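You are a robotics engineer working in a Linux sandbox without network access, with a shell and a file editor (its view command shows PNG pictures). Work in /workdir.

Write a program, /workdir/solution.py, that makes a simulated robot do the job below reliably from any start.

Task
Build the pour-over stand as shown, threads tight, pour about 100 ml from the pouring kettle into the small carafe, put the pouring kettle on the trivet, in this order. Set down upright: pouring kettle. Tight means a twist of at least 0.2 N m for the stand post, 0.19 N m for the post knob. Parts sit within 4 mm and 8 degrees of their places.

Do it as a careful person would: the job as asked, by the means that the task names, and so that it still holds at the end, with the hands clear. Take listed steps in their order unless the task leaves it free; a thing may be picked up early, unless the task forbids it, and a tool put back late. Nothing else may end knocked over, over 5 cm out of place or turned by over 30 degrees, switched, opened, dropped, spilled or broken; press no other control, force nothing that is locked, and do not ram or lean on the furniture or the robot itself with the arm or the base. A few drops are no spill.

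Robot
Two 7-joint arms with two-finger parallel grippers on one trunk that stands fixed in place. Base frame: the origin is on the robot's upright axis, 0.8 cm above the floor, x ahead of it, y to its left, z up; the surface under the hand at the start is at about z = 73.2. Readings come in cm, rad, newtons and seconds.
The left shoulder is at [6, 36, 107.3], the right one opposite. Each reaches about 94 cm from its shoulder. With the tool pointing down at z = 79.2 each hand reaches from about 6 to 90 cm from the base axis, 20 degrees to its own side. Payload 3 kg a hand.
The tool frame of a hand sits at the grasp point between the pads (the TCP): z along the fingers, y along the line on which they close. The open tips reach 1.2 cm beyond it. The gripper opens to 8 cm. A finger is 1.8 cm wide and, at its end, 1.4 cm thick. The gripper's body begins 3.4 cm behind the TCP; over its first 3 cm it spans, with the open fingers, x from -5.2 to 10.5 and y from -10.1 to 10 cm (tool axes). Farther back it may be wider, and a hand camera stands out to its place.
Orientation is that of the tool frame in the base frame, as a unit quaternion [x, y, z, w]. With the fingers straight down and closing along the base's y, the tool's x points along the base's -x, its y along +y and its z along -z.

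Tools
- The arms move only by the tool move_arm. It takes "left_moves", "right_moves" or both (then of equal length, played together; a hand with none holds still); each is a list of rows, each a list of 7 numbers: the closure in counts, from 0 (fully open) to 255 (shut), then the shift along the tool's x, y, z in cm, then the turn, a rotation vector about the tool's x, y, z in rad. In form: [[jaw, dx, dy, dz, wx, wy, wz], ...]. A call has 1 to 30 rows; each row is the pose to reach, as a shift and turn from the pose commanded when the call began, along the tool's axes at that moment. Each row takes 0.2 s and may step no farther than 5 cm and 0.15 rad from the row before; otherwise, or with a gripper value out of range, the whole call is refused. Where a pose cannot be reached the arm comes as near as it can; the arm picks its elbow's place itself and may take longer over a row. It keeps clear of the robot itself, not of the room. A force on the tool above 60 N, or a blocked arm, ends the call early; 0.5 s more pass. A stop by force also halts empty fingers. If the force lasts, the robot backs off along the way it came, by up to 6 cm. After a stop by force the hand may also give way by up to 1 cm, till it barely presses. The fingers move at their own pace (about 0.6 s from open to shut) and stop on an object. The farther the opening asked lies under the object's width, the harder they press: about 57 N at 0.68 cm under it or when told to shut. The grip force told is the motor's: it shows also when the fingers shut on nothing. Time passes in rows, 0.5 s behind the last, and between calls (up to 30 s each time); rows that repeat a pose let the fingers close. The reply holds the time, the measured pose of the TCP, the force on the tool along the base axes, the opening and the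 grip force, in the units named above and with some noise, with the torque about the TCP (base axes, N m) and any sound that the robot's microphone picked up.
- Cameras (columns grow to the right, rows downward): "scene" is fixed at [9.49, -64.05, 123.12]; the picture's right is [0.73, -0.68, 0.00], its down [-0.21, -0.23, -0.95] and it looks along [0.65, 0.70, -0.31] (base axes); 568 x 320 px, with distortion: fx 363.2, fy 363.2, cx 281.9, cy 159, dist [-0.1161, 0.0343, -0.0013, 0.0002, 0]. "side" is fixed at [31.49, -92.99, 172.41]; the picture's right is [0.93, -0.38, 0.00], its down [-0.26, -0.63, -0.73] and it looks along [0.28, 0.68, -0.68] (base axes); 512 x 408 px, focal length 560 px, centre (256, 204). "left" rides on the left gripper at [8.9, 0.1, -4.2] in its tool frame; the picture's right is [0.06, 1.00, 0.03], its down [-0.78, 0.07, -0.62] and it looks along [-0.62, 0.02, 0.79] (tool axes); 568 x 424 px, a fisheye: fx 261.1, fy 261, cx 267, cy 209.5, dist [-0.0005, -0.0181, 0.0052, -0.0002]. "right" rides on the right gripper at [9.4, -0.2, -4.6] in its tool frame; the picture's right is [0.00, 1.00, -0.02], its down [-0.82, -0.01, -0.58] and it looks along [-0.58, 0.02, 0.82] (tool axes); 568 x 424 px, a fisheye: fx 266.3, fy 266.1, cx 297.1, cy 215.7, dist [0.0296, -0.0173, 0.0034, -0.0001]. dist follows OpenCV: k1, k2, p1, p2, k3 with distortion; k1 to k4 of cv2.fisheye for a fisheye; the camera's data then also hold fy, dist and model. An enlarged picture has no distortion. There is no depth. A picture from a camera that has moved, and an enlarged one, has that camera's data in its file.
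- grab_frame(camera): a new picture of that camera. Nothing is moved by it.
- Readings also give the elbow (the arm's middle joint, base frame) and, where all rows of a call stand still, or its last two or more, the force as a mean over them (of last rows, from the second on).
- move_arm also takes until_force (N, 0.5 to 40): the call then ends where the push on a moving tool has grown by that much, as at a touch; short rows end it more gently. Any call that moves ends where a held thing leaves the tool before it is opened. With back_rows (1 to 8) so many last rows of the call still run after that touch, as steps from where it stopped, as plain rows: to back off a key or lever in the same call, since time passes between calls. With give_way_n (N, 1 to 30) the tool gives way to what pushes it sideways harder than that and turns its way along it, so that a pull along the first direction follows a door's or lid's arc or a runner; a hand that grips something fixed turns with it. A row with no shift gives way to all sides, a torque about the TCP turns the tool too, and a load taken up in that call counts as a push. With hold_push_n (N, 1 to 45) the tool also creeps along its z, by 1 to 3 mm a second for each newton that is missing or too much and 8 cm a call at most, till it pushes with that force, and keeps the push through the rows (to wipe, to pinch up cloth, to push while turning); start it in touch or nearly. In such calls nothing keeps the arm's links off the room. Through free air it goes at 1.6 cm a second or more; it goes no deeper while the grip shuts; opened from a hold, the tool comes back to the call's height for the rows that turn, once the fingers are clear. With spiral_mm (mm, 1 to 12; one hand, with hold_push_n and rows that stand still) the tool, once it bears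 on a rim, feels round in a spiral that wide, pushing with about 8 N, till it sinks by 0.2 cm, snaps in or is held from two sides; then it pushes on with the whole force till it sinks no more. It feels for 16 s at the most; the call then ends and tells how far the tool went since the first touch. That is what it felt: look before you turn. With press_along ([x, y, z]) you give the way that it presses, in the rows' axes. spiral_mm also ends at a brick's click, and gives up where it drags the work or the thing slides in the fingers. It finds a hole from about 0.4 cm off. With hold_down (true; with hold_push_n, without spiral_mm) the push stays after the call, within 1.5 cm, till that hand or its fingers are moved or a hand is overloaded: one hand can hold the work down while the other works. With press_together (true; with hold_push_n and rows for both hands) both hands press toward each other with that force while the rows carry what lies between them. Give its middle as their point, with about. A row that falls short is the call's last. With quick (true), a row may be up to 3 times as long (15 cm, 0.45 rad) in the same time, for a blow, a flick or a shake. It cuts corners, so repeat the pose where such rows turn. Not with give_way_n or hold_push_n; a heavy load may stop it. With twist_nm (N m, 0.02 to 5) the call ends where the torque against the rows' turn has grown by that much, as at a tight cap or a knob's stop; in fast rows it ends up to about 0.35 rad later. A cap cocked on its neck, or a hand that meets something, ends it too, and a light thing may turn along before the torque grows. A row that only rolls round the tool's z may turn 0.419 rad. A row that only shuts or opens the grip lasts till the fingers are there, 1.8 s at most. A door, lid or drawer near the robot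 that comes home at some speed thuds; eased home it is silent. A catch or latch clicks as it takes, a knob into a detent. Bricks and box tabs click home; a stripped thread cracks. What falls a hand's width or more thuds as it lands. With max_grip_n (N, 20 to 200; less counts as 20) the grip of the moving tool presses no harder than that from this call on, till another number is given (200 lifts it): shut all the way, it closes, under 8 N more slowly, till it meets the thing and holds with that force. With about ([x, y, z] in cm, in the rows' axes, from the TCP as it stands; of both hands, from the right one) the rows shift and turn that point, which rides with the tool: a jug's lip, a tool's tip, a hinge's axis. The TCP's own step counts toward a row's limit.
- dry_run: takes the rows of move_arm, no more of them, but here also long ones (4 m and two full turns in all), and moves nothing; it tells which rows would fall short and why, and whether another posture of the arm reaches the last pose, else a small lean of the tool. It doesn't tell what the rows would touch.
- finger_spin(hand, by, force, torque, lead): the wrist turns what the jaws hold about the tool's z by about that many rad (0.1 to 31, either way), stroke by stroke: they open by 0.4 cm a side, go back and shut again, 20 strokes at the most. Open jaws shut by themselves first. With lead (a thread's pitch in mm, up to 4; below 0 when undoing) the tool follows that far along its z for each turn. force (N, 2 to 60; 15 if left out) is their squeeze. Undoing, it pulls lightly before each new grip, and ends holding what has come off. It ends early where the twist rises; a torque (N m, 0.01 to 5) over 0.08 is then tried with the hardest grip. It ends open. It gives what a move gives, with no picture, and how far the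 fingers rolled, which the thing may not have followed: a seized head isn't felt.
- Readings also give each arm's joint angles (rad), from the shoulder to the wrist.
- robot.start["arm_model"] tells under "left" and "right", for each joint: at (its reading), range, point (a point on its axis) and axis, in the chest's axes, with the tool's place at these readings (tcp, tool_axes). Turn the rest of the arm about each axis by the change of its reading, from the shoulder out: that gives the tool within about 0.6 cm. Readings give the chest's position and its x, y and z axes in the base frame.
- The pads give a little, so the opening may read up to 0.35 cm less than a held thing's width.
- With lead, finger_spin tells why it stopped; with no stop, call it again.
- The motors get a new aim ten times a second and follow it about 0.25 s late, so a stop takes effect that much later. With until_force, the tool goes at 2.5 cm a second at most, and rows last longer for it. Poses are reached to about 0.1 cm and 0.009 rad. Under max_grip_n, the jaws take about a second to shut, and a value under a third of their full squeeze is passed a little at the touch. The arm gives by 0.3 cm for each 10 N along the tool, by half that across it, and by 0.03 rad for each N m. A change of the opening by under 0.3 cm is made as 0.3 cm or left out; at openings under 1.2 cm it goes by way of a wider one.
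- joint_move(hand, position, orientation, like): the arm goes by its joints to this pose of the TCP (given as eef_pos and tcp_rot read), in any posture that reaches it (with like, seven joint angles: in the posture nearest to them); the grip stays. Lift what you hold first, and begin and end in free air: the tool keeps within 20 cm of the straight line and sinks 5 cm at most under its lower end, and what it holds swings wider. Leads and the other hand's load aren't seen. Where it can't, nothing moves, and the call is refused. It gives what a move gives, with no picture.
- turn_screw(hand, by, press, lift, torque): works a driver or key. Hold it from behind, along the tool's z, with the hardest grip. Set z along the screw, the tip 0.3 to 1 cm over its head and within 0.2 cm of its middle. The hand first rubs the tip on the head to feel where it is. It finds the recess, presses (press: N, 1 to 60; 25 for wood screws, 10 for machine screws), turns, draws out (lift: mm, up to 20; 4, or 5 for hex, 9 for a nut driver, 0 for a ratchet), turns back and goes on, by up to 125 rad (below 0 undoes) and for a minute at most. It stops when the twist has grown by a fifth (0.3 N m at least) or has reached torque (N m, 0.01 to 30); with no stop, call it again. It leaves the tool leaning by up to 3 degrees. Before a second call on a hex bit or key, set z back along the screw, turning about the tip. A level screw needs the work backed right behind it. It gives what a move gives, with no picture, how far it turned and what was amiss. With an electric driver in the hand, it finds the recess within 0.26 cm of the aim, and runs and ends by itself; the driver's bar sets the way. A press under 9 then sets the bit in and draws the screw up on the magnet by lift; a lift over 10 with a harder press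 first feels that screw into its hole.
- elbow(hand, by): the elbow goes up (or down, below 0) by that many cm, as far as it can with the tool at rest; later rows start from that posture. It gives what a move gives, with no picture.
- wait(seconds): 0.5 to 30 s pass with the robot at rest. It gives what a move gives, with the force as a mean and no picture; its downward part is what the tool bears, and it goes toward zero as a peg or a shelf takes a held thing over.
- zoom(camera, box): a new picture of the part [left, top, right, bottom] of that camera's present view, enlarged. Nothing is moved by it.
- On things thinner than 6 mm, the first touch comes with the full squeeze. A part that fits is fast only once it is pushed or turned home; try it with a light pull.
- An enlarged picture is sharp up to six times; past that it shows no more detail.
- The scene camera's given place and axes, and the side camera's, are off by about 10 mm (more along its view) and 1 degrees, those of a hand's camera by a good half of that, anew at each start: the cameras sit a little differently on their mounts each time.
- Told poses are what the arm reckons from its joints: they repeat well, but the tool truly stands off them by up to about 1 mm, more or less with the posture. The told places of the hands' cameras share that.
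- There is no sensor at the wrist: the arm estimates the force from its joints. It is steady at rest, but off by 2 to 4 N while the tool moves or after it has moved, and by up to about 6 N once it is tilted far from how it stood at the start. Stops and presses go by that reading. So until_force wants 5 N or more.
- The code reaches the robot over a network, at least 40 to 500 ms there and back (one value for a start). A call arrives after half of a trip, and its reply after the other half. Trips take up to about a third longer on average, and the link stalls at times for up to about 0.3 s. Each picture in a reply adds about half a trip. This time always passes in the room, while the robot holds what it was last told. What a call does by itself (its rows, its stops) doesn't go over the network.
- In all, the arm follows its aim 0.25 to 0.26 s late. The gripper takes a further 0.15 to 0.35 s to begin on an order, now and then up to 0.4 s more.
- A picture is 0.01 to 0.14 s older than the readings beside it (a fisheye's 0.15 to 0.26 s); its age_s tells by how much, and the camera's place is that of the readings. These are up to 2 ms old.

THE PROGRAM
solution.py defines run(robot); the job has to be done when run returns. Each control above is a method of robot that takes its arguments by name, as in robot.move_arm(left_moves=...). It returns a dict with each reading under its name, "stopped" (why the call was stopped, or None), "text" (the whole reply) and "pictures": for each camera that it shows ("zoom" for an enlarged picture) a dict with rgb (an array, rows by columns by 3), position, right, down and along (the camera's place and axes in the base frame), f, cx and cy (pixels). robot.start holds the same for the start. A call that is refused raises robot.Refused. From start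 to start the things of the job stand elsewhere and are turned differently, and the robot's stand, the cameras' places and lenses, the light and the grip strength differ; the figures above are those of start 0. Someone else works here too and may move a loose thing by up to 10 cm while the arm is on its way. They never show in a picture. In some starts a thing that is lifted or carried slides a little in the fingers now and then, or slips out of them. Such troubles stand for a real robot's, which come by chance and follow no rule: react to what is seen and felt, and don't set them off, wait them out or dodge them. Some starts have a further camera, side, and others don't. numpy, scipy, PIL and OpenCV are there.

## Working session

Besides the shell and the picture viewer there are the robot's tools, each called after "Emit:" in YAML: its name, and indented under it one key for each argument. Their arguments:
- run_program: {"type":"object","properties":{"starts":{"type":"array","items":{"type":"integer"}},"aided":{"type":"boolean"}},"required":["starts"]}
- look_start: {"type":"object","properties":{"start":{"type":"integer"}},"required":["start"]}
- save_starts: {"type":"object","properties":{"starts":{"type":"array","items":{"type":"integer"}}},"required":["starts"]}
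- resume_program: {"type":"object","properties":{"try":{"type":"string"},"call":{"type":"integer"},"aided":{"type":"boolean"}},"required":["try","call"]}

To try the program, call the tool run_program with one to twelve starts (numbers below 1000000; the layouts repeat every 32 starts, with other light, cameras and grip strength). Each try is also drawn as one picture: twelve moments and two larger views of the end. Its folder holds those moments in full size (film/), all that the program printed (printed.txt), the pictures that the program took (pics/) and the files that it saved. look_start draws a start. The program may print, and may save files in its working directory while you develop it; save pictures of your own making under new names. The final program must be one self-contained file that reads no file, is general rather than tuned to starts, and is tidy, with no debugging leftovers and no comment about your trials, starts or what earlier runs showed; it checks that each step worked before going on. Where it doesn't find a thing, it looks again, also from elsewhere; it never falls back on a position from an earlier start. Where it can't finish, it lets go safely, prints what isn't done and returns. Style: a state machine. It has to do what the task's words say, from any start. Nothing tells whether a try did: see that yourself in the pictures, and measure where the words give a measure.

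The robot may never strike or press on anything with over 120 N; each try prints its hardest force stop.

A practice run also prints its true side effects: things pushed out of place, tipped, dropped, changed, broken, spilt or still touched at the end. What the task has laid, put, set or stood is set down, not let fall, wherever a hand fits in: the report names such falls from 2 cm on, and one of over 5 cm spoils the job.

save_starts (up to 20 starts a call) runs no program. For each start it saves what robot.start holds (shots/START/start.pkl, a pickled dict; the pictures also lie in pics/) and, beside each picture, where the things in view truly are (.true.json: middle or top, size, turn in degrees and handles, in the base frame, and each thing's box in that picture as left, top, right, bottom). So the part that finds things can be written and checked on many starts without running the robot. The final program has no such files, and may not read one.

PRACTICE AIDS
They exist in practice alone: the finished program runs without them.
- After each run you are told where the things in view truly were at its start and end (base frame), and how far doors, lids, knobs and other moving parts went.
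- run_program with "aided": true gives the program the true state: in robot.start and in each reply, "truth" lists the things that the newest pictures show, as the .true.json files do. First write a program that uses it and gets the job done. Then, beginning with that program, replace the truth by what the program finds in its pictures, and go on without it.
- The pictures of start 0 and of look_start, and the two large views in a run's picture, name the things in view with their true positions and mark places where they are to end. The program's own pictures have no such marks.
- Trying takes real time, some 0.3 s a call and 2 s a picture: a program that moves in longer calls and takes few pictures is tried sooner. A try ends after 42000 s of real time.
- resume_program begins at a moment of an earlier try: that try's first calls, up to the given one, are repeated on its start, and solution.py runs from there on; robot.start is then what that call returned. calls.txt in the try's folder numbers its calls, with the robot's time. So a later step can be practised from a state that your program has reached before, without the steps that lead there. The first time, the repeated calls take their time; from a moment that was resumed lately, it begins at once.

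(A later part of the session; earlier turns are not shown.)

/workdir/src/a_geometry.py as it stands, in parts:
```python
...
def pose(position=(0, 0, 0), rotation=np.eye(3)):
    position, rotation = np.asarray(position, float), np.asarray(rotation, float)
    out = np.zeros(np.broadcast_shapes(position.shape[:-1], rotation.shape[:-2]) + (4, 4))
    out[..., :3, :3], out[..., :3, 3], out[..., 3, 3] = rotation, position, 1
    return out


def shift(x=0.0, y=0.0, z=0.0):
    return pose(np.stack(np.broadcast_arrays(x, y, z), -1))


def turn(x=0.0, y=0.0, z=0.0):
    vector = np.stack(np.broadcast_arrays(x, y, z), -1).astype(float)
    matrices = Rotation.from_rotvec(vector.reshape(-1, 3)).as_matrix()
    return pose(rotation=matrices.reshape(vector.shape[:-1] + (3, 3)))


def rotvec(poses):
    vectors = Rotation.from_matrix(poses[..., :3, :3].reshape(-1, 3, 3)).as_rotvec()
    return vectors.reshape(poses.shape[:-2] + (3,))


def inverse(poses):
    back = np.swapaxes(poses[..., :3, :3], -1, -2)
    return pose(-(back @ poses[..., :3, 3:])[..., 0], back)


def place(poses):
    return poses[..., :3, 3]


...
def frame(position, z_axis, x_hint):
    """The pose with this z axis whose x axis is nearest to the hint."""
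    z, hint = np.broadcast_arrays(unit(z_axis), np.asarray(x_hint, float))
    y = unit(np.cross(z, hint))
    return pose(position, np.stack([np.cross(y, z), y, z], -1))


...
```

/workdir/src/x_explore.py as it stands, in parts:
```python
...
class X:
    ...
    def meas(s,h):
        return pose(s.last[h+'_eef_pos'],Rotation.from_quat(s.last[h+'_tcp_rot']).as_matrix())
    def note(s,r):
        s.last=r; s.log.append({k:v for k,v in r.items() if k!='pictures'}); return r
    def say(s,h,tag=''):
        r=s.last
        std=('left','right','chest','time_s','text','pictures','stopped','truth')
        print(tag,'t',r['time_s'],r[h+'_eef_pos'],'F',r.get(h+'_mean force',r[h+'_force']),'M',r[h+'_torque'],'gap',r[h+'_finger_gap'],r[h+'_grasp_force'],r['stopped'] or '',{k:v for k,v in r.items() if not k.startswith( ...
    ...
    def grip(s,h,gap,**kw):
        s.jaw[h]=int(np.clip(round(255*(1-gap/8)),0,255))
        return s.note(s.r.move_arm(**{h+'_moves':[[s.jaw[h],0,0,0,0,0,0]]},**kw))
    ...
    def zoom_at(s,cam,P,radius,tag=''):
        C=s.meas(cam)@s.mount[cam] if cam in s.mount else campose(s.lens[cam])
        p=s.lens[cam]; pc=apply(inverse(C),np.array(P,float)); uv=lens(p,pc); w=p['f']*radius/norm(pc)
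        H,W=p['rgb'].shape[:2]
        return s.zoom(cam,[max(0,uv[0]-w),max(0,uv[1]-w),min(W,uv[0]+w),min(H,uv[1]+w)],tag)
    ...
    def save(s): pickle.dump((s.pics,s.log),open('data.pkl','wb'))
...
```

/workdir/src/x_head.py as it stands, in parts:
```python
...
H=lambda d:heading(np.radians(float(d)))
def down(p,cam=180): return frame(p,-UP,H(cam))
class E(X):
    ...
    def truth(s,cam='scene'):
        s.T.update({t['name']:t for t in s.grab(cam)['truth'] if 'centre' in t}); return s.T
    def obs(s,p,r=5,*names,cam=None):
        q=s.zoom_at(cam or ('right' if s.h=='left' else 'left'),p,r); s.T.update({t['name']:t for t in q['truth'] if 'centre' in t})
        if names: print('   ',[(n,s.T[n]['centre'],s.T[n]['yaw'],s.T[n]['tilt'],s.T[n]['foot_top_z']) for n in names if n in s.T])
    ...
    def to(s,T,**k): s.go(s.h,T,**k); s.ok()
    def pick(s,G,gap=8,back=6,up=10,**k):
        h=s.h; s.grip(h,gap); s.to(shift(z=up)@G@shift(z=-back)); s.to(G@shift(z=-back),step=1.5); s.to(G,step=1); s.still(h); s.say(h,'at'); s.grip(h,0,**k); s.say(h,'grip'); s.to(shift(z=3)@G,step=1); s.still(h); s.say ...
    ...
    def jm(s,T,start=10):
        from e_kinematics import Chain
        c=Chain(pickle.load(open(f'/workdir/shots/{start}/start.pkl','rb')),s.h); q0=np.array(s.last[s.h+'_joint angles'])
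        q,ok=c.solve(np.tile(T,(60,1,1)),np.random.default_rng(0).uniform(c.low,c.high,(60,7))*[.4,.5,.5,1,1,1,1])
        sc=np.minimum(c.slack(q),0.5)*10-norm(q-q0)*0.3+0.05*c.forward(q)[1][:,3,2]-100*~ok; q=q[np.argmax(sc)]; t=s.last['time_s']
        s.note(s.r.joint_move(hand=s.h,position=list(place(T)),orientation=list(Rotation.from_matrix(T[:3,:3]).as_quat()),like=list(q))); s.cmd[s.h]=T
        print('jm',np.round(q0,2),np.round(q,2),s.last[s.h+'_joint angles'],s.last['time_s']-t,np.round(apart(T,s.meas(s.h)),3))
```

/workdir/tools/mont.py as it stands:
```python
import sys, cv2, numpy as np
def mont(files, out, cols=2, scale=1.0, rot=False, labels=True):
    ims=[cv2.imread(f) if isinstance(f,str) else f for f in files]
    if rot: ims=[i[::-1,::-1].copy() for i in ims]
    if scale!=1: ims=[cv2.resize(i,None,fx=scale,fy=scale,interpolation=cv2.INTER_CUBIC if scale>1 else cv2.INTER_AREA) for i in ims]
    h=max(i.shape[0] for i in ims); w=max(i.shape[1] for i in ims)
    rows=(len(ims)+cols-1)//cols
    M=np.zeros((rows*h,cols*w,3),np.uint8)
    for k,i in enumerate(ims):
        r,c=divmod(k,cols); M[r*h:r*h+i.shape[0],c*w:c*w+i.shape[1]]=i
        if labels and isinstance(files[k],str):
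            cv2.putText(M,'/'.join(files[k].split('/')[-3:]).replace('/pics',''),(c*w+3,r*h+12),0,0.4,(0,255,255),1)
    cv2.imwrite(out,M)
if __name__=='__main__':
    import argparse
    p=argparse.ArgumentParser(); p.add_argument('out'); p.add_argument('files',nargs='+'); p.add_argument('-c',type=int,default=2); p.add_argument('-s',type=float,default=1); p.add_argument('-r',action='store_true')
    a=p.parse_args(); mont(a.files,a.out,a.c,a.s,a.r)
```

Emit:
resume_program:
  try: "007_start10"
  call: 46
  aided: true

```text
start 10: the program ran to its end; ended at 239 s after 31 calls; force stops 0; side effects: the hand isn't clear of po post; picture: runs/009_start10/film.png
truly, at the start (base frame, cm): cork pad middle [54.7, 26.9, 74.7], turned -76.0 degrees; small carafe middle [76.6, 37.3, 80.2], turned -38.0 degrees; brass arm middle [58.3, 14.7, 75.0], turned -75.0 degrees; cone dripper middle [71.3, 48.0, 77.6], turned -47.0 degrees; stand post middle [51.6, 42.5, 75.4], turned 131.0 degrees; post knob middle [69.7, 35.9, 75.0], turned -145.0 degrees; pouring kettle middle [72.8, -8.3, 79.1], turned -158.0 degrees; trivet top [64.6, 0.1, 74.8], turned -168.0 degrees; trivet middle [64.6, 0.1, 74.4], turned -78.0 degrees
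truly, at the end (base frame, cm): cork pad middle [74.2, 15.4, 76.1], turned -76.0 degrees; small carafe middle [74.2, 15.6, 82.7], turned -36.0 degrees; brass arm middle [58.3, 14.7, 75.0], turned -75.0 degrees; cone dripper middle [71.3, 48.0, 77.6], turned -47.0 degrees; stand post middle [70.8, 24.0, 84.8], turned -165.0 degrees; post knob middle [69.7, 35.9, 75.0], turned -145.0 degrees; pouring kettle middle [72.8, -8.3, 79.1], turned -158.0 degrees; trivet top [64.6, 0.1, 74.8], turned -168.0 degrees; stand base middle [73.0, 18.3, 75.5], turned -69.0 degrees; trivet middle [64.6, 0.1, 74.4], turned -78.0 degrees; pour-over stand leaflet middle [103.6, 17.5, 87.3], turned -71.0 degrees; sample box inner wall middle [80.6, -21.6, 74.2], turned to -0.0 degrees (shut 90.0, open 0.0); sample box wall top middle [81.3, -24.4, 74.2], turned to -0.0 degrees (shut 90.0, open 0.0); sample box right front ear middle [71.5, -30.0, 74.2], turned to -0.0 degrees (shut 90.0, open 0.0); sample box front wall middle [82.0, -27.3, 74.2], turned to -0.0 degrees (shut 90.0, open 0.0); sample box left front ear middle [92.5, -24.9, 74.2], turned to -0.0 degrees (shut 90.0, open 0.0)
truly, parts that move: sample box inner wall turns from 90 (shut) to 0 (open) degrees: -0 at the start, -0 to -0 on the way, -0 at the end; sample box wall top turns from 90 (shut) to 0 (open) degrees: -0 at the start, -0 to -0 on the way, -0 at the end; sample box right front ear turns from 90 (shut) to 0 (open) degrees: -0 at the start, -0 to -0 on the way, -0 at the end; sample box front wall turns from 90 (shut) to 0 (open) degrees: -0 at the start, -0 to -0 on the way, -0 at the end; sample box left front ear turns from 90 (shut) to 0 (open) degrees: -0 at the start, -0 to -0 on the way, -0 at the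 end; sample box right side turns from 90 (shut) to 0 (open) degrees: -0 at the start, -0 to -0 on the way, -0 at the end
8, 17.9], 'yaw': 68.0, 'tilt': 93, 'foot_top_z': [97.7, 102.9]}
jm [-0.04 -0.25 -0.04  2.63 -0.52  0.44 -0.49] [ 1.43 -0.71 -1.51  2.76  2.74  0.9  -0.49] [1.419, -0.651, -1.487, 2.763, 2.74, 0.922, -0.438] 7.799999999999997 [0.044 0.004]
    [('stand post', [55.2, 27.3, 84.6], -170.0, 0, [75.7, 93.6])]
[2.054, -0.969, -2.342, 2.581, 2.405, 1.251, -0.597]
post down t 81.6 [54.27, 27.3, 79.83] F [-3.6, 6.2, -0.7] M [-0.04, -0.22, -0.32] gap 2.07 50.1 stopped in row 14 (left hand): the force on the tool changed by as much as was asked; the commanded pose now lies on the row's line, as far along as the tool got 
    [('stand post', [55.2, 27.2, 83.0], -170.0, 0, [74.0, 91.9])]
jm [ 0.95 -0.8  -1.08  2.92  2.77  0.73 -0.42] [ 0.64 -0.14 -0.45  2.25 -0.07  1.02  0.23] [0.6, -0.14, -0.412, 2.246, -0.066, 1.026, 0.225] 4.799999999999997 [0.028 0.003]
at t 99.0 [55.22, 27.22, 88.91] F [0.19, 0.62, 1.52] M [-0.12, -0.2, 0.05] gap 4.98 0.1  
grip t 100.8 [55.22, 27.22, 88.9] F [0.22, 0.67, 1.54] M [-0.08, -0.21, 0.05] gap 2.09 50.1  
lifted t 103.6 [55.22, 27.22, 91.86] F [0.82, -0.8, 0.34] M [-0.03, -0.02, -0.03] gap 2.09 50.1  
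    [('stand post', [70.9, 23.4, 88.1], -170.0, 0, [79.1, 97.0]), ('stand base', [73.1, 17.6, 75.5], -70.0, 0, [74.0, 77.0])]
on stud t 111.1 [70.96, 23.38, 91.33] F [1.4, -0.3, 0.8] M [-0.12, 0.0, 0.03] gap 2.09 50.0 stopped in row 11 (left hand): the force on the tool changed by as much as was asked; the commanded pose now lies on the row's line, as far along as the tool got 
    [('stand post', [71.0, 23.4, 85.4], -170.0, 0, [76.4, 94.3]), ('stand base', [73.0, 17.7, 75.5], -70.0, 0, [74.0, 77.0])]
spiral t 128.9 [70.82, 23.92, 91.33] F [1.56, 0.32, 6.3] M [-0.03, 0.03, -0.15] gap 2.09 49.7  {'the left tool went since the first touch': [-0.14, 0.55, -0.01]}
    [('stand post', [70.8, 24.0, 85.4], -167.0, 0, [76.4, 94.3]), ('stand base', [73.0, 18.3, 75.5], -69.0, 0, [74.0, 77.0])]
spin t 193.4 [70.75, 23.86, 90.85] F [1.08, 0.03, 0.24] M [-0.07, 0.13, -0.05] gap 3.31 0.1  {'fingers rolled': 19.722, 'strokes': 7}
    [('stand post', [70.8, 23.9, 84.9], 143.0, 0, [76.0, 93.9]), ('stand base', [73.0, 18.3, 75.5], -69.0, 0, [74.0, 77.0])]
spin t 238.9 [70.72, 23.86, 90.66] F [0.87, 0.56, 0.29] M [-0.16, 0.05, 0.1] gap 3.38 0.1 the twist at the wrist rose to the torque asked for {'fingers rolled': 5.445, 'strokes': 5}
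    [('stand post', [70.8, 24.0, 84.8], -165.0, 0, [75.8, 93.7]), ('stand base', [73.0, 18.3, 75.5], -69.0, 0, [74.0, 77.0])]
```

```bash
cd /workdir; tail -3 runs/009_start10/calls.txt
cat > solution.py <<'EOF'
import sys; sys.path.insert(0,'/workdir/src')
from x_head import *
def run(robot):
    x=E(robot,10); h='left'; z=74.0
    try:
        T=x.truth(); by=-69; stud=np.array([70.77,24.05,z]); rec=stud+9.3*H(by); P=lambda n,dz=0:np.r_[T[n]['centre'][:2],z+dz]
        x.grip(h,5); x.to(shift(z=10)@x.cmd[h])
        hub=P('brass arm')-5.5*H(-75)
        x.pick(down(hub+UP*2.3,105),4.5,up=15); x.obs(hub+UP*4,9,'brass arm',cam='scene'); x.to(down(hub+UP*24,105),step=2); x.to(down(stud+UP*24,180+by),step=2); x.to(down(stud+UP*22.5,180+by),step=.5)
        x.obs(stud+UP*20,8,'brass arm','stand post','stand base'); x.zoom_at(h,stud+UP*20,4)
        x.to(down(stud+UP*18,180+by),step=.2,until_force=6); x.say(h,'arm on'); x.obs(stud+UP*18,8,'brass arm','stand post','stand base')
        x.grip(h,4.5); x.to(shift(z=8)@x.cmd[h],step=2); x.obs(stud+UP*18,8,'brass arm','stand post','stand base')
        x.pick(down(P('post knob',1.45),90),4.5,up=20); x.to(down(P('post knob',24),90),step=2); x.to(down(stud+UP*24,150),step=2); x.to(down(stud+UP*21.6,150),step=.5); x.zoom_at(h,stud+UP*20,4)
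        x.to(down(stud+UP*19.5,150),step=.1,until_force=6); x.say(h,'knob on'); x.obs(stud+UP*18,8,'post knob','brass arm','stand post','stand base')
        for i in range(3):
            x.note(robot.finger_spin(hand=h,by=25,force=30,torque=0.28,lead=1.5)); x.say(h,'spin'); x.obs(stud+UP*18,8,'post knob','brass arm','stand post','stand base')
            if x.last['stopped']: break
        x.cmd[h]=x.meas(h); x.grip(h,4.5); x.to(shift(z=10)@x.cmd[h],step=2)
        # dripper
        a=np.radians(28); D=pose(P('cone dripper'))@turn(z=np.radians(190))
        rel=frame([3.95,0,5.85],[-np.sin(a),0,-np.cos(a)],[0,1,0]); G=D@rel; S=pose(rec+UP*15.6)@turn(z=np.radians(190))@rel
        x.to(shift(z=28)@G); x.pick(G,2.5,back=4,up=18); x.obs(P('cone dripper',6),8,'cone dripper',cam='scene'); x.to(shift(z=24)@G,step=1.5); x.to(shift(z=8.4)@S,step=2); x.to(shift(z=3)@S,step=1)
        x.obs(rec+UP*20,8,'cone dripper','brass arm'); x.zoom_at(h,rec+UP*21,6)
        x.to(shift(z=-1)@S,step=.2,until_force=6); x.say(h,'dripper on'); x.obs(rec+UP*18,8,'cone dripper','brass arm','stand base')
        x.grip(h,2.5); x.to(x.cmd[h]@shift(z=-6),step=1); x.to(shift(z=8)@x.cmd[h]); x.obs(rec+UP*14,12,'cone dripper','brass arm','stand base','small carafe')
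    finally: x.save()
EOF
```

```text
75 193.7 s zoom
76 238.9 s finger_spin
77 239.2 s zoom
```

Emit:
resume_program:
  try: "009_start10"
  call: 76
  aided: true

```text
start 10: the program ran to its end; ended at 516 s after 67 calls; force stops 0; side effects: none; picture: runs/010_start10/film.png
truly, at the start (base frame, cm): cork pad middle [54.7, 26.9, 74.7], turned -76.0 degrees; small carafe middle [76.6, 37.3, 80.2], turned -38.0 degrees; brass arm middle [58.3, 14.7, 75.0], turned -75.0 degrees; cone dripper middle [71.3, 48.0, 77.6], turned -47.0 degrees; stand post middle [51.6, 42.5, 75.4], turned 131.0 degrees; post knob middle [69.7, 35.9, 75.0], turned -145.0 degrees; pouring kettle middle [72.8, -8.3, 79.1], turned -158.0 degrees; trivet top [64.6, 0.1, 74.8], turned -168.0 degrees; trivet middle [64.6, 0.1, 74.4], turned -78.0 degrees
truly, at the end (base frame, cm): cork pad middle [74.2, 15.5, 76.1], turned -75.0 degrees; small carafe middle [74.2, 15.7, 82.7], turned -36.0 degrees; brass arm middle [70.6, 29.5, 91.5], turned 91.0 degrees; cone dripper middle [74.3, 16.2, 91.6], turned -38.0 degrees; stand post middle [70.7, 24.0, 84.8], turned -168.0 degrees; post knob middle [70.7, 24.0, 93.5], turned 59.0 degrees; pouring kettle middle [72.8, -8.3, 79.1], turned -158.0 degrees; trivet top [64.6, 0.1, 74.8], turned -168.0 degrees; trivet middle [64.6, 0.1, 74.4], turned -78.0 degrees; stand base middle [73.0, 18.4, 75.5], turned -68.0 degrees; sample box inner wall middle [80.6, -21.6, 74.2], turned to -0.0 degrees (shut 90.0, open 0.0); sample box wall top middle [81.3, -24.4, 74.2], turned to -0.0 degrees (shut 90.0, open 0.0); sample box right front ear middle [71.5, -30.0, 74.2], turned to -0.0 degrees (shut 90.0, open 0.0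); sample box front wall middle [82.0, -27.3, 74.2], turned to -0.0 degrees (shut 90.0, open 0.0); sample box left front ear middle [92.5, -24.9, 74.2], turned to -0.0 degrees (shut 90.0, open 0.0); pour-over stand leaflet middle [103.6, 17.5, 87.3], turned -71.0 degrees
truly, parts that move: sample box inner wall turns from 90 (shut) to 0 (open) degrees: -0 at the start, -0 to -0 on the way, -0 at the end; sample box wall top turns from 90 (shut) to 0 (open) degrees: -0 at the start, -0 to -0 on the way, -0 at the end; sample box right front ear turns from 90 (shut) to 0 (open) degrees: -0 at the start, -0 to -0 on the way, -0 at the end; sample box front wall turns from 90 (shut) to 0 (open) degrees: -0 at the start, -0 to -0 on the way, -0 at the end; sample box left front ear turns from 90 (shut) to 0 (open) degrees: -0 at the start, -0 to -0 on the way, -0 at the end; sample box right side turns from 90 (shut) to 0 (open) degrees: -0 at the start, -0 to -0 on the way, -0 at the end
ded pose now lies on the row's line, as far along as the tool got 
    [('post knob', [71.0, 24.0, 94.6], -85.0, 0, [93.6, 95.6]), ('brass arm', [72.7, 18.9, 91.3], -69.0, 3, [89.9, 92.7]), ('stand post', [70.8, 23.9, 84.8], -165.0, 0, [75.8, 93.7]), ('stand base', [73.0, 18.3, 75.5], -69.0, 0, [74.0, 77.0])]
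spin t 362.7 [70.66, 23.97, 94.48] F [0.28, -0.09, -0.06] M [0.05, 0.04, 0.17] gap 4.14 0.0  {'fingers rolled': 19.199, 'strokes': 7}
    [('post knob', [70.8, 24.0, 94.0], -118.0, 0, [93.1, 95.0]), ('brass arm', [72.8, 19.0, 91.3], -68.0, 3, [89.9, 92.7]), ('stand post', [70.7, 24.0, 84.8], -164.0, 0, [75.8, 93.7]), ('stand base', [73.0, 18.4, 75.5], -68.0, 0, [74.0, 77.0])]
spin t 427.2 [70.65, 23.99, 93.87] F [-0.31, -1.48, 0.78] M [0.08, -0.09, 0.22] gap 3.95 0.1  {'fingers rolled': 15.708, 'strokes': 6}
    [('post knob', [70.7, 24.0, 93.6], 61.0, 0, [92.7, 94.6]), ('brass arm', [72.8, 19.0, 91.3], -68.0, 3, [89.9, 92.7]), ('stand post', [70.7, 24.0, 84.8], -164.0, 0, [75.8, 93.7]), ('stand base', [73.0, 18.4, 75.5], -68.0, 0, [74.0, 77.0])]
spin t 473.5 [70.68, 24.01, 93.63] F [2.08, -0.54, 1.24] M [-0.19, 0.2, -0.11] gap 4.01 0.0 the twist at the wrist rose to the torque asked for {'fingers rolled': 6.475, 'strokes': 5}
    [('post knob', [70.7, 24.0, 93.5], 59.0, 0, [92.5, 94.4]), ('brass arm', [70.6, 29.5, 91.5], 91.0, 0, [90.5, 92.5]), ('stand post', [70.7, 24.0, 84.8], -168.0, 0, [75.8, 93.7]), ('stand base', [73.0, 18.4, 75.5], -68.0, 0, [74.0, 77.0])]
at t 491.3 [67.09, 47.08, 79.8] F [-0.68, -0.15, -0.76] M [0.1, -0.24, 0.11] gap 2.51 0.0  
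grip t 492.7 [67.11, 47.12, 79.84] F [-0.92, 0.56, 0.13] M [-0.09, -0.17, -0.05] gap 0.4 49.9  
lifted t 495.4 [67.12, 47.1, 82.84] F [-0.63, 0.17, -0.22] M [-0.22, -0.03, 0.1] gap 0.4 49.9  
    [('cone dripper', [70.9, 47.8, 80.6], -47.0, 1, [76.9, 84.2])]
    [('cone dripper', [74.0, 15.3, 96.2], -47.0, 1, [92.6, 99.8]), ('brass arm', [70.6, 29.5, 91.5], 91.0, 0, [90.5, 92.5])]
dripper on t 510.9 [70.27, 14.65, 94.64] F [-0.9, 0.4, 2.9] M [-0.02, -0.3, 0.03] gap 0.4 50.3  
    [('cone dripper', [74.0, 15.3, 92.4], -47.0, 0, [88.7, 96.0]), ('brass arm', [70.6, 29.5, 91.5], 91.0, 0, [90.5, 92.5]), ('stand base', [73.0, 18.4, 75.5], -68.0, 0, [74.0, 77.0])]
    [('cone dripper', [74.3, 16.2, 91.6], -38.0, 11, [86.9, 96.3]), ('brass arm', [70.6, 29.5, 91.5], 91.0, 0, [90.5, 92.5]), ('stand base', [73.0, 18.4, 75.5], -68.0, 0, [74.0, 77.0]), ('small carafe', [74.2, 15.7, 82.7], -36.0, 0, [76.5, 88.8])]
```

```bash
cd /workdir; head -12 runs/010_start10/printed.txt | cut -c1-260; grep -n -B2 -A1 finger_spin runs/010_start10/calls.txt | tail -9; ls runs/010_start10/pics | grep png | tr '\n' ' '; P=runs/010_start10/pics; python3 tools/mont.py tmp/a.png $(ls $P/*zoom.png | sed -n '2p;3p;5p;6p;7p;10p;13p;15p') -c 4 -s 0.7
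```

```text
at t 250.7 [56.87, 20.0, 76.31] F [1.47, 0.56, 2.06] M [-0.24, 0.18, 0.18] gap 4.48 0.1  
grip t 252.8 [56.86, 20.0, 76.3] F [1.49, 0.53, 1.91] M [-0.33, 0.27, 0.2] gap 2.56 49.8  
lifted t 255.5 [56.89, 19.99, 79.26] F [0.23, -1.37, -3.02] M [0.2, 0.02, -0.09] gap 2.56 49.6  
    [('brass arm', [58.3, 14.7, 78.0], -76.0, 0, [77.0, 79.0])]
    [('brass arm', [72.8, 19.0, 95.2], -70.0, 0, [94.2, 96.2]), ('stand post', [70.8, 24.0, 84.8], -165.0, 0, [75.8, 93.7]), ('stand base', [73.0, 18.3, 75.5], -69.0, 0, [74.0, 77.0])]
arm on t 269.3 [70.73, 24.03, 92.82] F [0.6, 0.3, 1.1] M [0.03, -0.04, 0.09] gap 2.56 50.1 stopped in row 3 (left hand): the force on the tool changed by as much as was asked; the commanded pose now lies on the row's line, as far along as the tool got 
    [('brass arm', [72.7, 18.9, 91.5], -70.0, 0, [90.5, 92.5]), ('stand post', [70.8, 24.0, 84.8], -165.0, 0, [75.8, 93.7]), ('stand base', [73.0, 18.3, 75.5], -69.0, 0, [74.0, 77.0])]
    [('brass arm', [72.7, 18.9, 91.3], -69.0, 3, [89.9, 92.7]), ('stand post', [70.8, 23.9, 84.8], -165.0, 0, [75.8, 93.7]), ('stand base', [73.0, 18.3, 75.5], -69.0, 0, [74.0, 77.0])]
at t 282.2 [69.65, 35.95, 75.44] F [1.01, 1.29, 1.61] M [-0.11, 0.03, 0.3] gap 4.46 0.0  
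grip t 283.5 [69.65, 35.94, 75.44] F [1.01, 1.29, 1.61] M [-0.1, 0.03, 0.31] gap 2.66 49.6  
lifted t 286.2 [69.67, 35.92, 78.41] F [1.05, 0.37, 0.82] M [-0.15, 0.14, 0.09] gap 2.66 50.1  
knob on t 296.1 [70.8, 24.02, 95.05] F [1.2, -0.9, 1.1] M [-0.06, 0.07, 0.07] gap 2.66 49.8 stopped in row 9 (left hand): the force on the tool changed by as much as was asked; the commanded pose now lies on the row's line, as far along as the tool got 
--
112-112 296.1 s move_arm
113-113 296.3 s zoom
114:114 362.7 s finger_spin
115-115 363.0 s zoom
116:116 427.2 s finger_spin
117-117 427.4 s zoom
118:118 473.5 s finger_spin
119-119 473.7 s zoom
103_scene.png 115_zoom.png 119_zoom.png 120_zoom.png 124_zoom.png 127_zoom.png 140_zoom.png 142_zoom.png 145_zoom.png 148_zoom.png 151_zoom.png 164_zoom.png 169_zoom.png 170_zoom.png 172_zoom.png 176_zoom.png 
```

View /workdir/tmp/a.png

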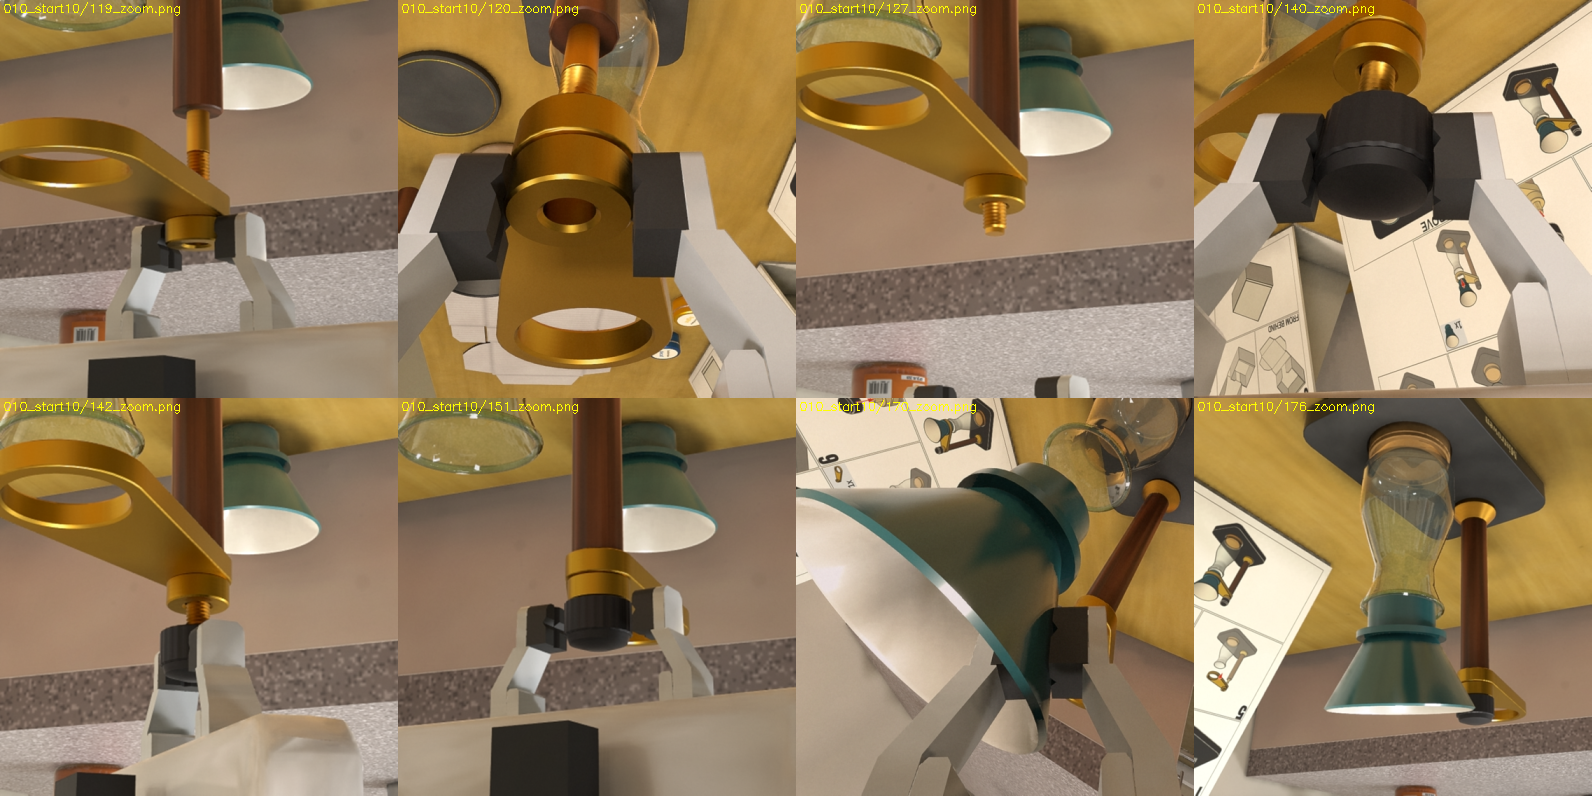

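```bash
cd /workdir
cat > solution.py <<'EOF'
import sys; sys.path.insert(0,'/workdir/src')
from x_head import *
def run(robot):
    x=E(robot,10,'right'); h='right'; z=74.0; x.jaw['left']=128
    try:
        by=-68; stud=np.array([70.7,24.0,z]); rec=stud+9.3*H(by); ring=rec+UP*16.9
        e=np.radians(15); d=H(22)*np.cos(e)-UP*np.sin(e)
        S=frame(ring-H(22)*(2.95+1.35)+UP*0.2,d,-UP)
        x.grip(h,0); x.jm(shift(z=8)@S@shift(z=-12)); x.to(S@shift(z=-6),step=1.5)
        C=inverse(x.cmd[h])
        for name,v in (('up',UP),('radial',-H(by))):
            Ts=[shift(*(v*k*0.5))@S for k in range(24)]
            print(name,robot.dry_run(right_moves=[[255]+list(np.r_[place(C@q),rotvec(C@q)]) for q in Ts])['text'])
        x.to(S,step=.4,until_force=6); x.say(h,'stop'); print(x.last['right_joint angles'],x.last['left_joint angles'])
        x.obs(stud+UP*18,18,'post knob','brass arm',cam='scene')
        for i in range(2):
            x.note(robot.finger_spin(hand='left',by=25,force=30,torque=0.26,lead=1.5)); x.say('left','spin'); x.say(h); x.obs(stud+UP*18,18,'post knob','brass arm','stand post','stand base',cam='scene'); print(x.last['left_joint angles'])
            if x.last['stopped']: break
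        x.to(S@shift(z=-12),step=1); x.obs(stud+UP*18,18,'post knob','brass arm','stand post','stand base',cam='scene')
    finally: x.save()
EOF
```

```text
(no output)
```

Emit:
resume_program:
  try: "010_start10"
  call: 116
  aided: true

```text
start 10: the program ran to its end; ended at 493 s after 11 calls; force stops 0; side effects: the hand isn't clear of po arm; picture: runs/011_start10/film.png
truly, at the start (base frame, cm): cork pad middle [54.7, 26.9, 74.7], turned -76.0 degrees; small carafe middle [76.6, 37.3, 80.2], turned -38.0 degrees; brass arm middle [58.3, 14.7, 75.0], turned -75.0 degrees; cone dripper middle [71.3, 48.0, 77.6], turned -47.0 degrees; stand post middle [51.6, 42.5, 75.4], turned 131.0 degrees; post knob middle [69.7, 35.9, 75.0], turned -145.0 degrees; pouring kettle middle [72.8, -8.3, 79.1], turned -158.0 degrees; trivet top [64.6, 0.1, 74.8], turned -168.0 degrees; trivet middle [64.6, 0.1, 74.4], turned -78.0 degrees
truly, at the end (base frame, cm): cork pad middle [74.2, 15.5, 76.1], turned -76.0 degrees; small carafe middle [74.2, 15.7, 82.7], turned -36.0 degrees; brass arm middle [72.7, 19.0, 91.5], turned -68.0 degrees; cone dripper middle [71.1, 47.8, 77.6], turned -47.0 degrees; stand post middle [70.8, 24.0, 84.8], turned -167.0 degrees; post knob middle [70.8, 24.0, 93.5], turned 60.0 degrees; pouring kettle middle [72.8, -8.3, 79.1], turned -158.0 degrees; trivet top [64.6, 0.1, 74.8], turned -168.0 degrees; stand base middle [73.0, 18.4, 75.5], turned -68.0 degrees; trivet middle [64.6, 0.1, 74.4], turned -78.0 degrees; pour-over stand leaflet middle [103.6, 17.5, 87.3], turned -71.0 degrees; sample box inner wall middle [80.6, -21.6, 74.2], turned to -0.0 degrees (shut 90.0, open 0.0); sample box wall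 top middle [81.3, -24.4, 74.2], turned to -0.0 degrees (shut 90.0, open 0.0)
truly, parts that move: sample box inner wall turns from 90 (shut) to 0 (open) degrees: -0 at the start, -0 to -0 on the way, -0 at the end; sample box wall top turns from 90 (shut) to 0 (open) degrees: -0 at the start, -0 to -0 on the way, -0 at the end; sample box right front ear turns from 90 (shut) to 0 (open) degrees: -0 at the start, -0 to -0 on the way, -0 at the end; sample box front wall turns from 90 (shut) to 0 (open) degrees: -0 at the start, -0 to -0 on the way, -0 at the end; sample box left front ear turns from 90 (shut) to 0 (open) degrees: -0 at the start, -0 to -0 on the way, -0 at the end; sample box right side turns from 90 (shut) to 0 (open) degrees: -0 at the start, -0 to -0 on the way, -0 at the end
jm [ 0.19  0.27  0.15  1.86  0.63  0.87 -1.4 ] [ 1.51  0.47 -0.84  1.93 -2.52  0.38 -3.29] [1.497, 0.469, -0.829, 1.93, -2.517, 0.386, -3.306] 5.2000000000000455 [0.039 0.002]
up every row is in reach
radial every row is in reach
stop t 441.1 [70.15, 13.76, 91.09] F [-6.2, 1.4, 0.5] M [-0.06, -0.43, -0.47] gap 0.0 37.8  
[1.161, 0.953, -0.639, 1.396, -2.515, 0.311, -3.15] [-0.426, 0.586, 0.702, 1.752, -0.436, 0.963, -3.585]
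    [('post knob', [70.7, 24.0, 93.6], 61.0, 0, [92.7, 94.6]), ('brass arm', [72.8, 19.0, 91.3], -68.0, 3, [89.9, 92.7])]
spin t 489.2 [70.7, 23.96, 93.74] F [-0.33, 0.17, 0.77] M [0.1, -0.14, 0.16] gap 4.03 0.0 the twist at the wrist rose to the torque asked for {'fingers rolled': 6.597, 'strokes': 5}
 t 489.2 [70.13, 13.75, 91.1] F [-5.33, 1.8, 0.13] M [0.0, -0.39, -0.53] gap 0.0 37.9 the twist at the wrist rose to the torque asked for {'fingers rolled': 6.597, 'strokes': 5}
    [('post knob', [70.8, 24.0, 93.5], 60.0, 0, [92.5, 94.4]), ('brass arm', [72.7, 19.0, 91.5], -68.0, 0, [90.5, 92.5]), ('stand post', [70.8, 24.0, 84.8], -167.0, 0, [75.8, 93.7]), ('stand base', [73.0, 18.4, 75.5], -68.0, 0, [74.0, 77.0])]
[-0.03, 0.483, 0.237, 1.765, -0.133, 0.908, -0.998]
    [('post knob', [70.8, 24.0, 93.5], 60.0, 0, [92.5, 94.4]), ('brass arm', [72.7, 19.0, 91.5], -68.0, 0, [90.5, 92.5]), ('stand post', [70.8, 24.0, 84.8], -167.0, 0, [75.8, 93.7]), ('stand base', [73.0, 18.4, 75.5], -68.0, 0, [74.0, 77.0])]
```

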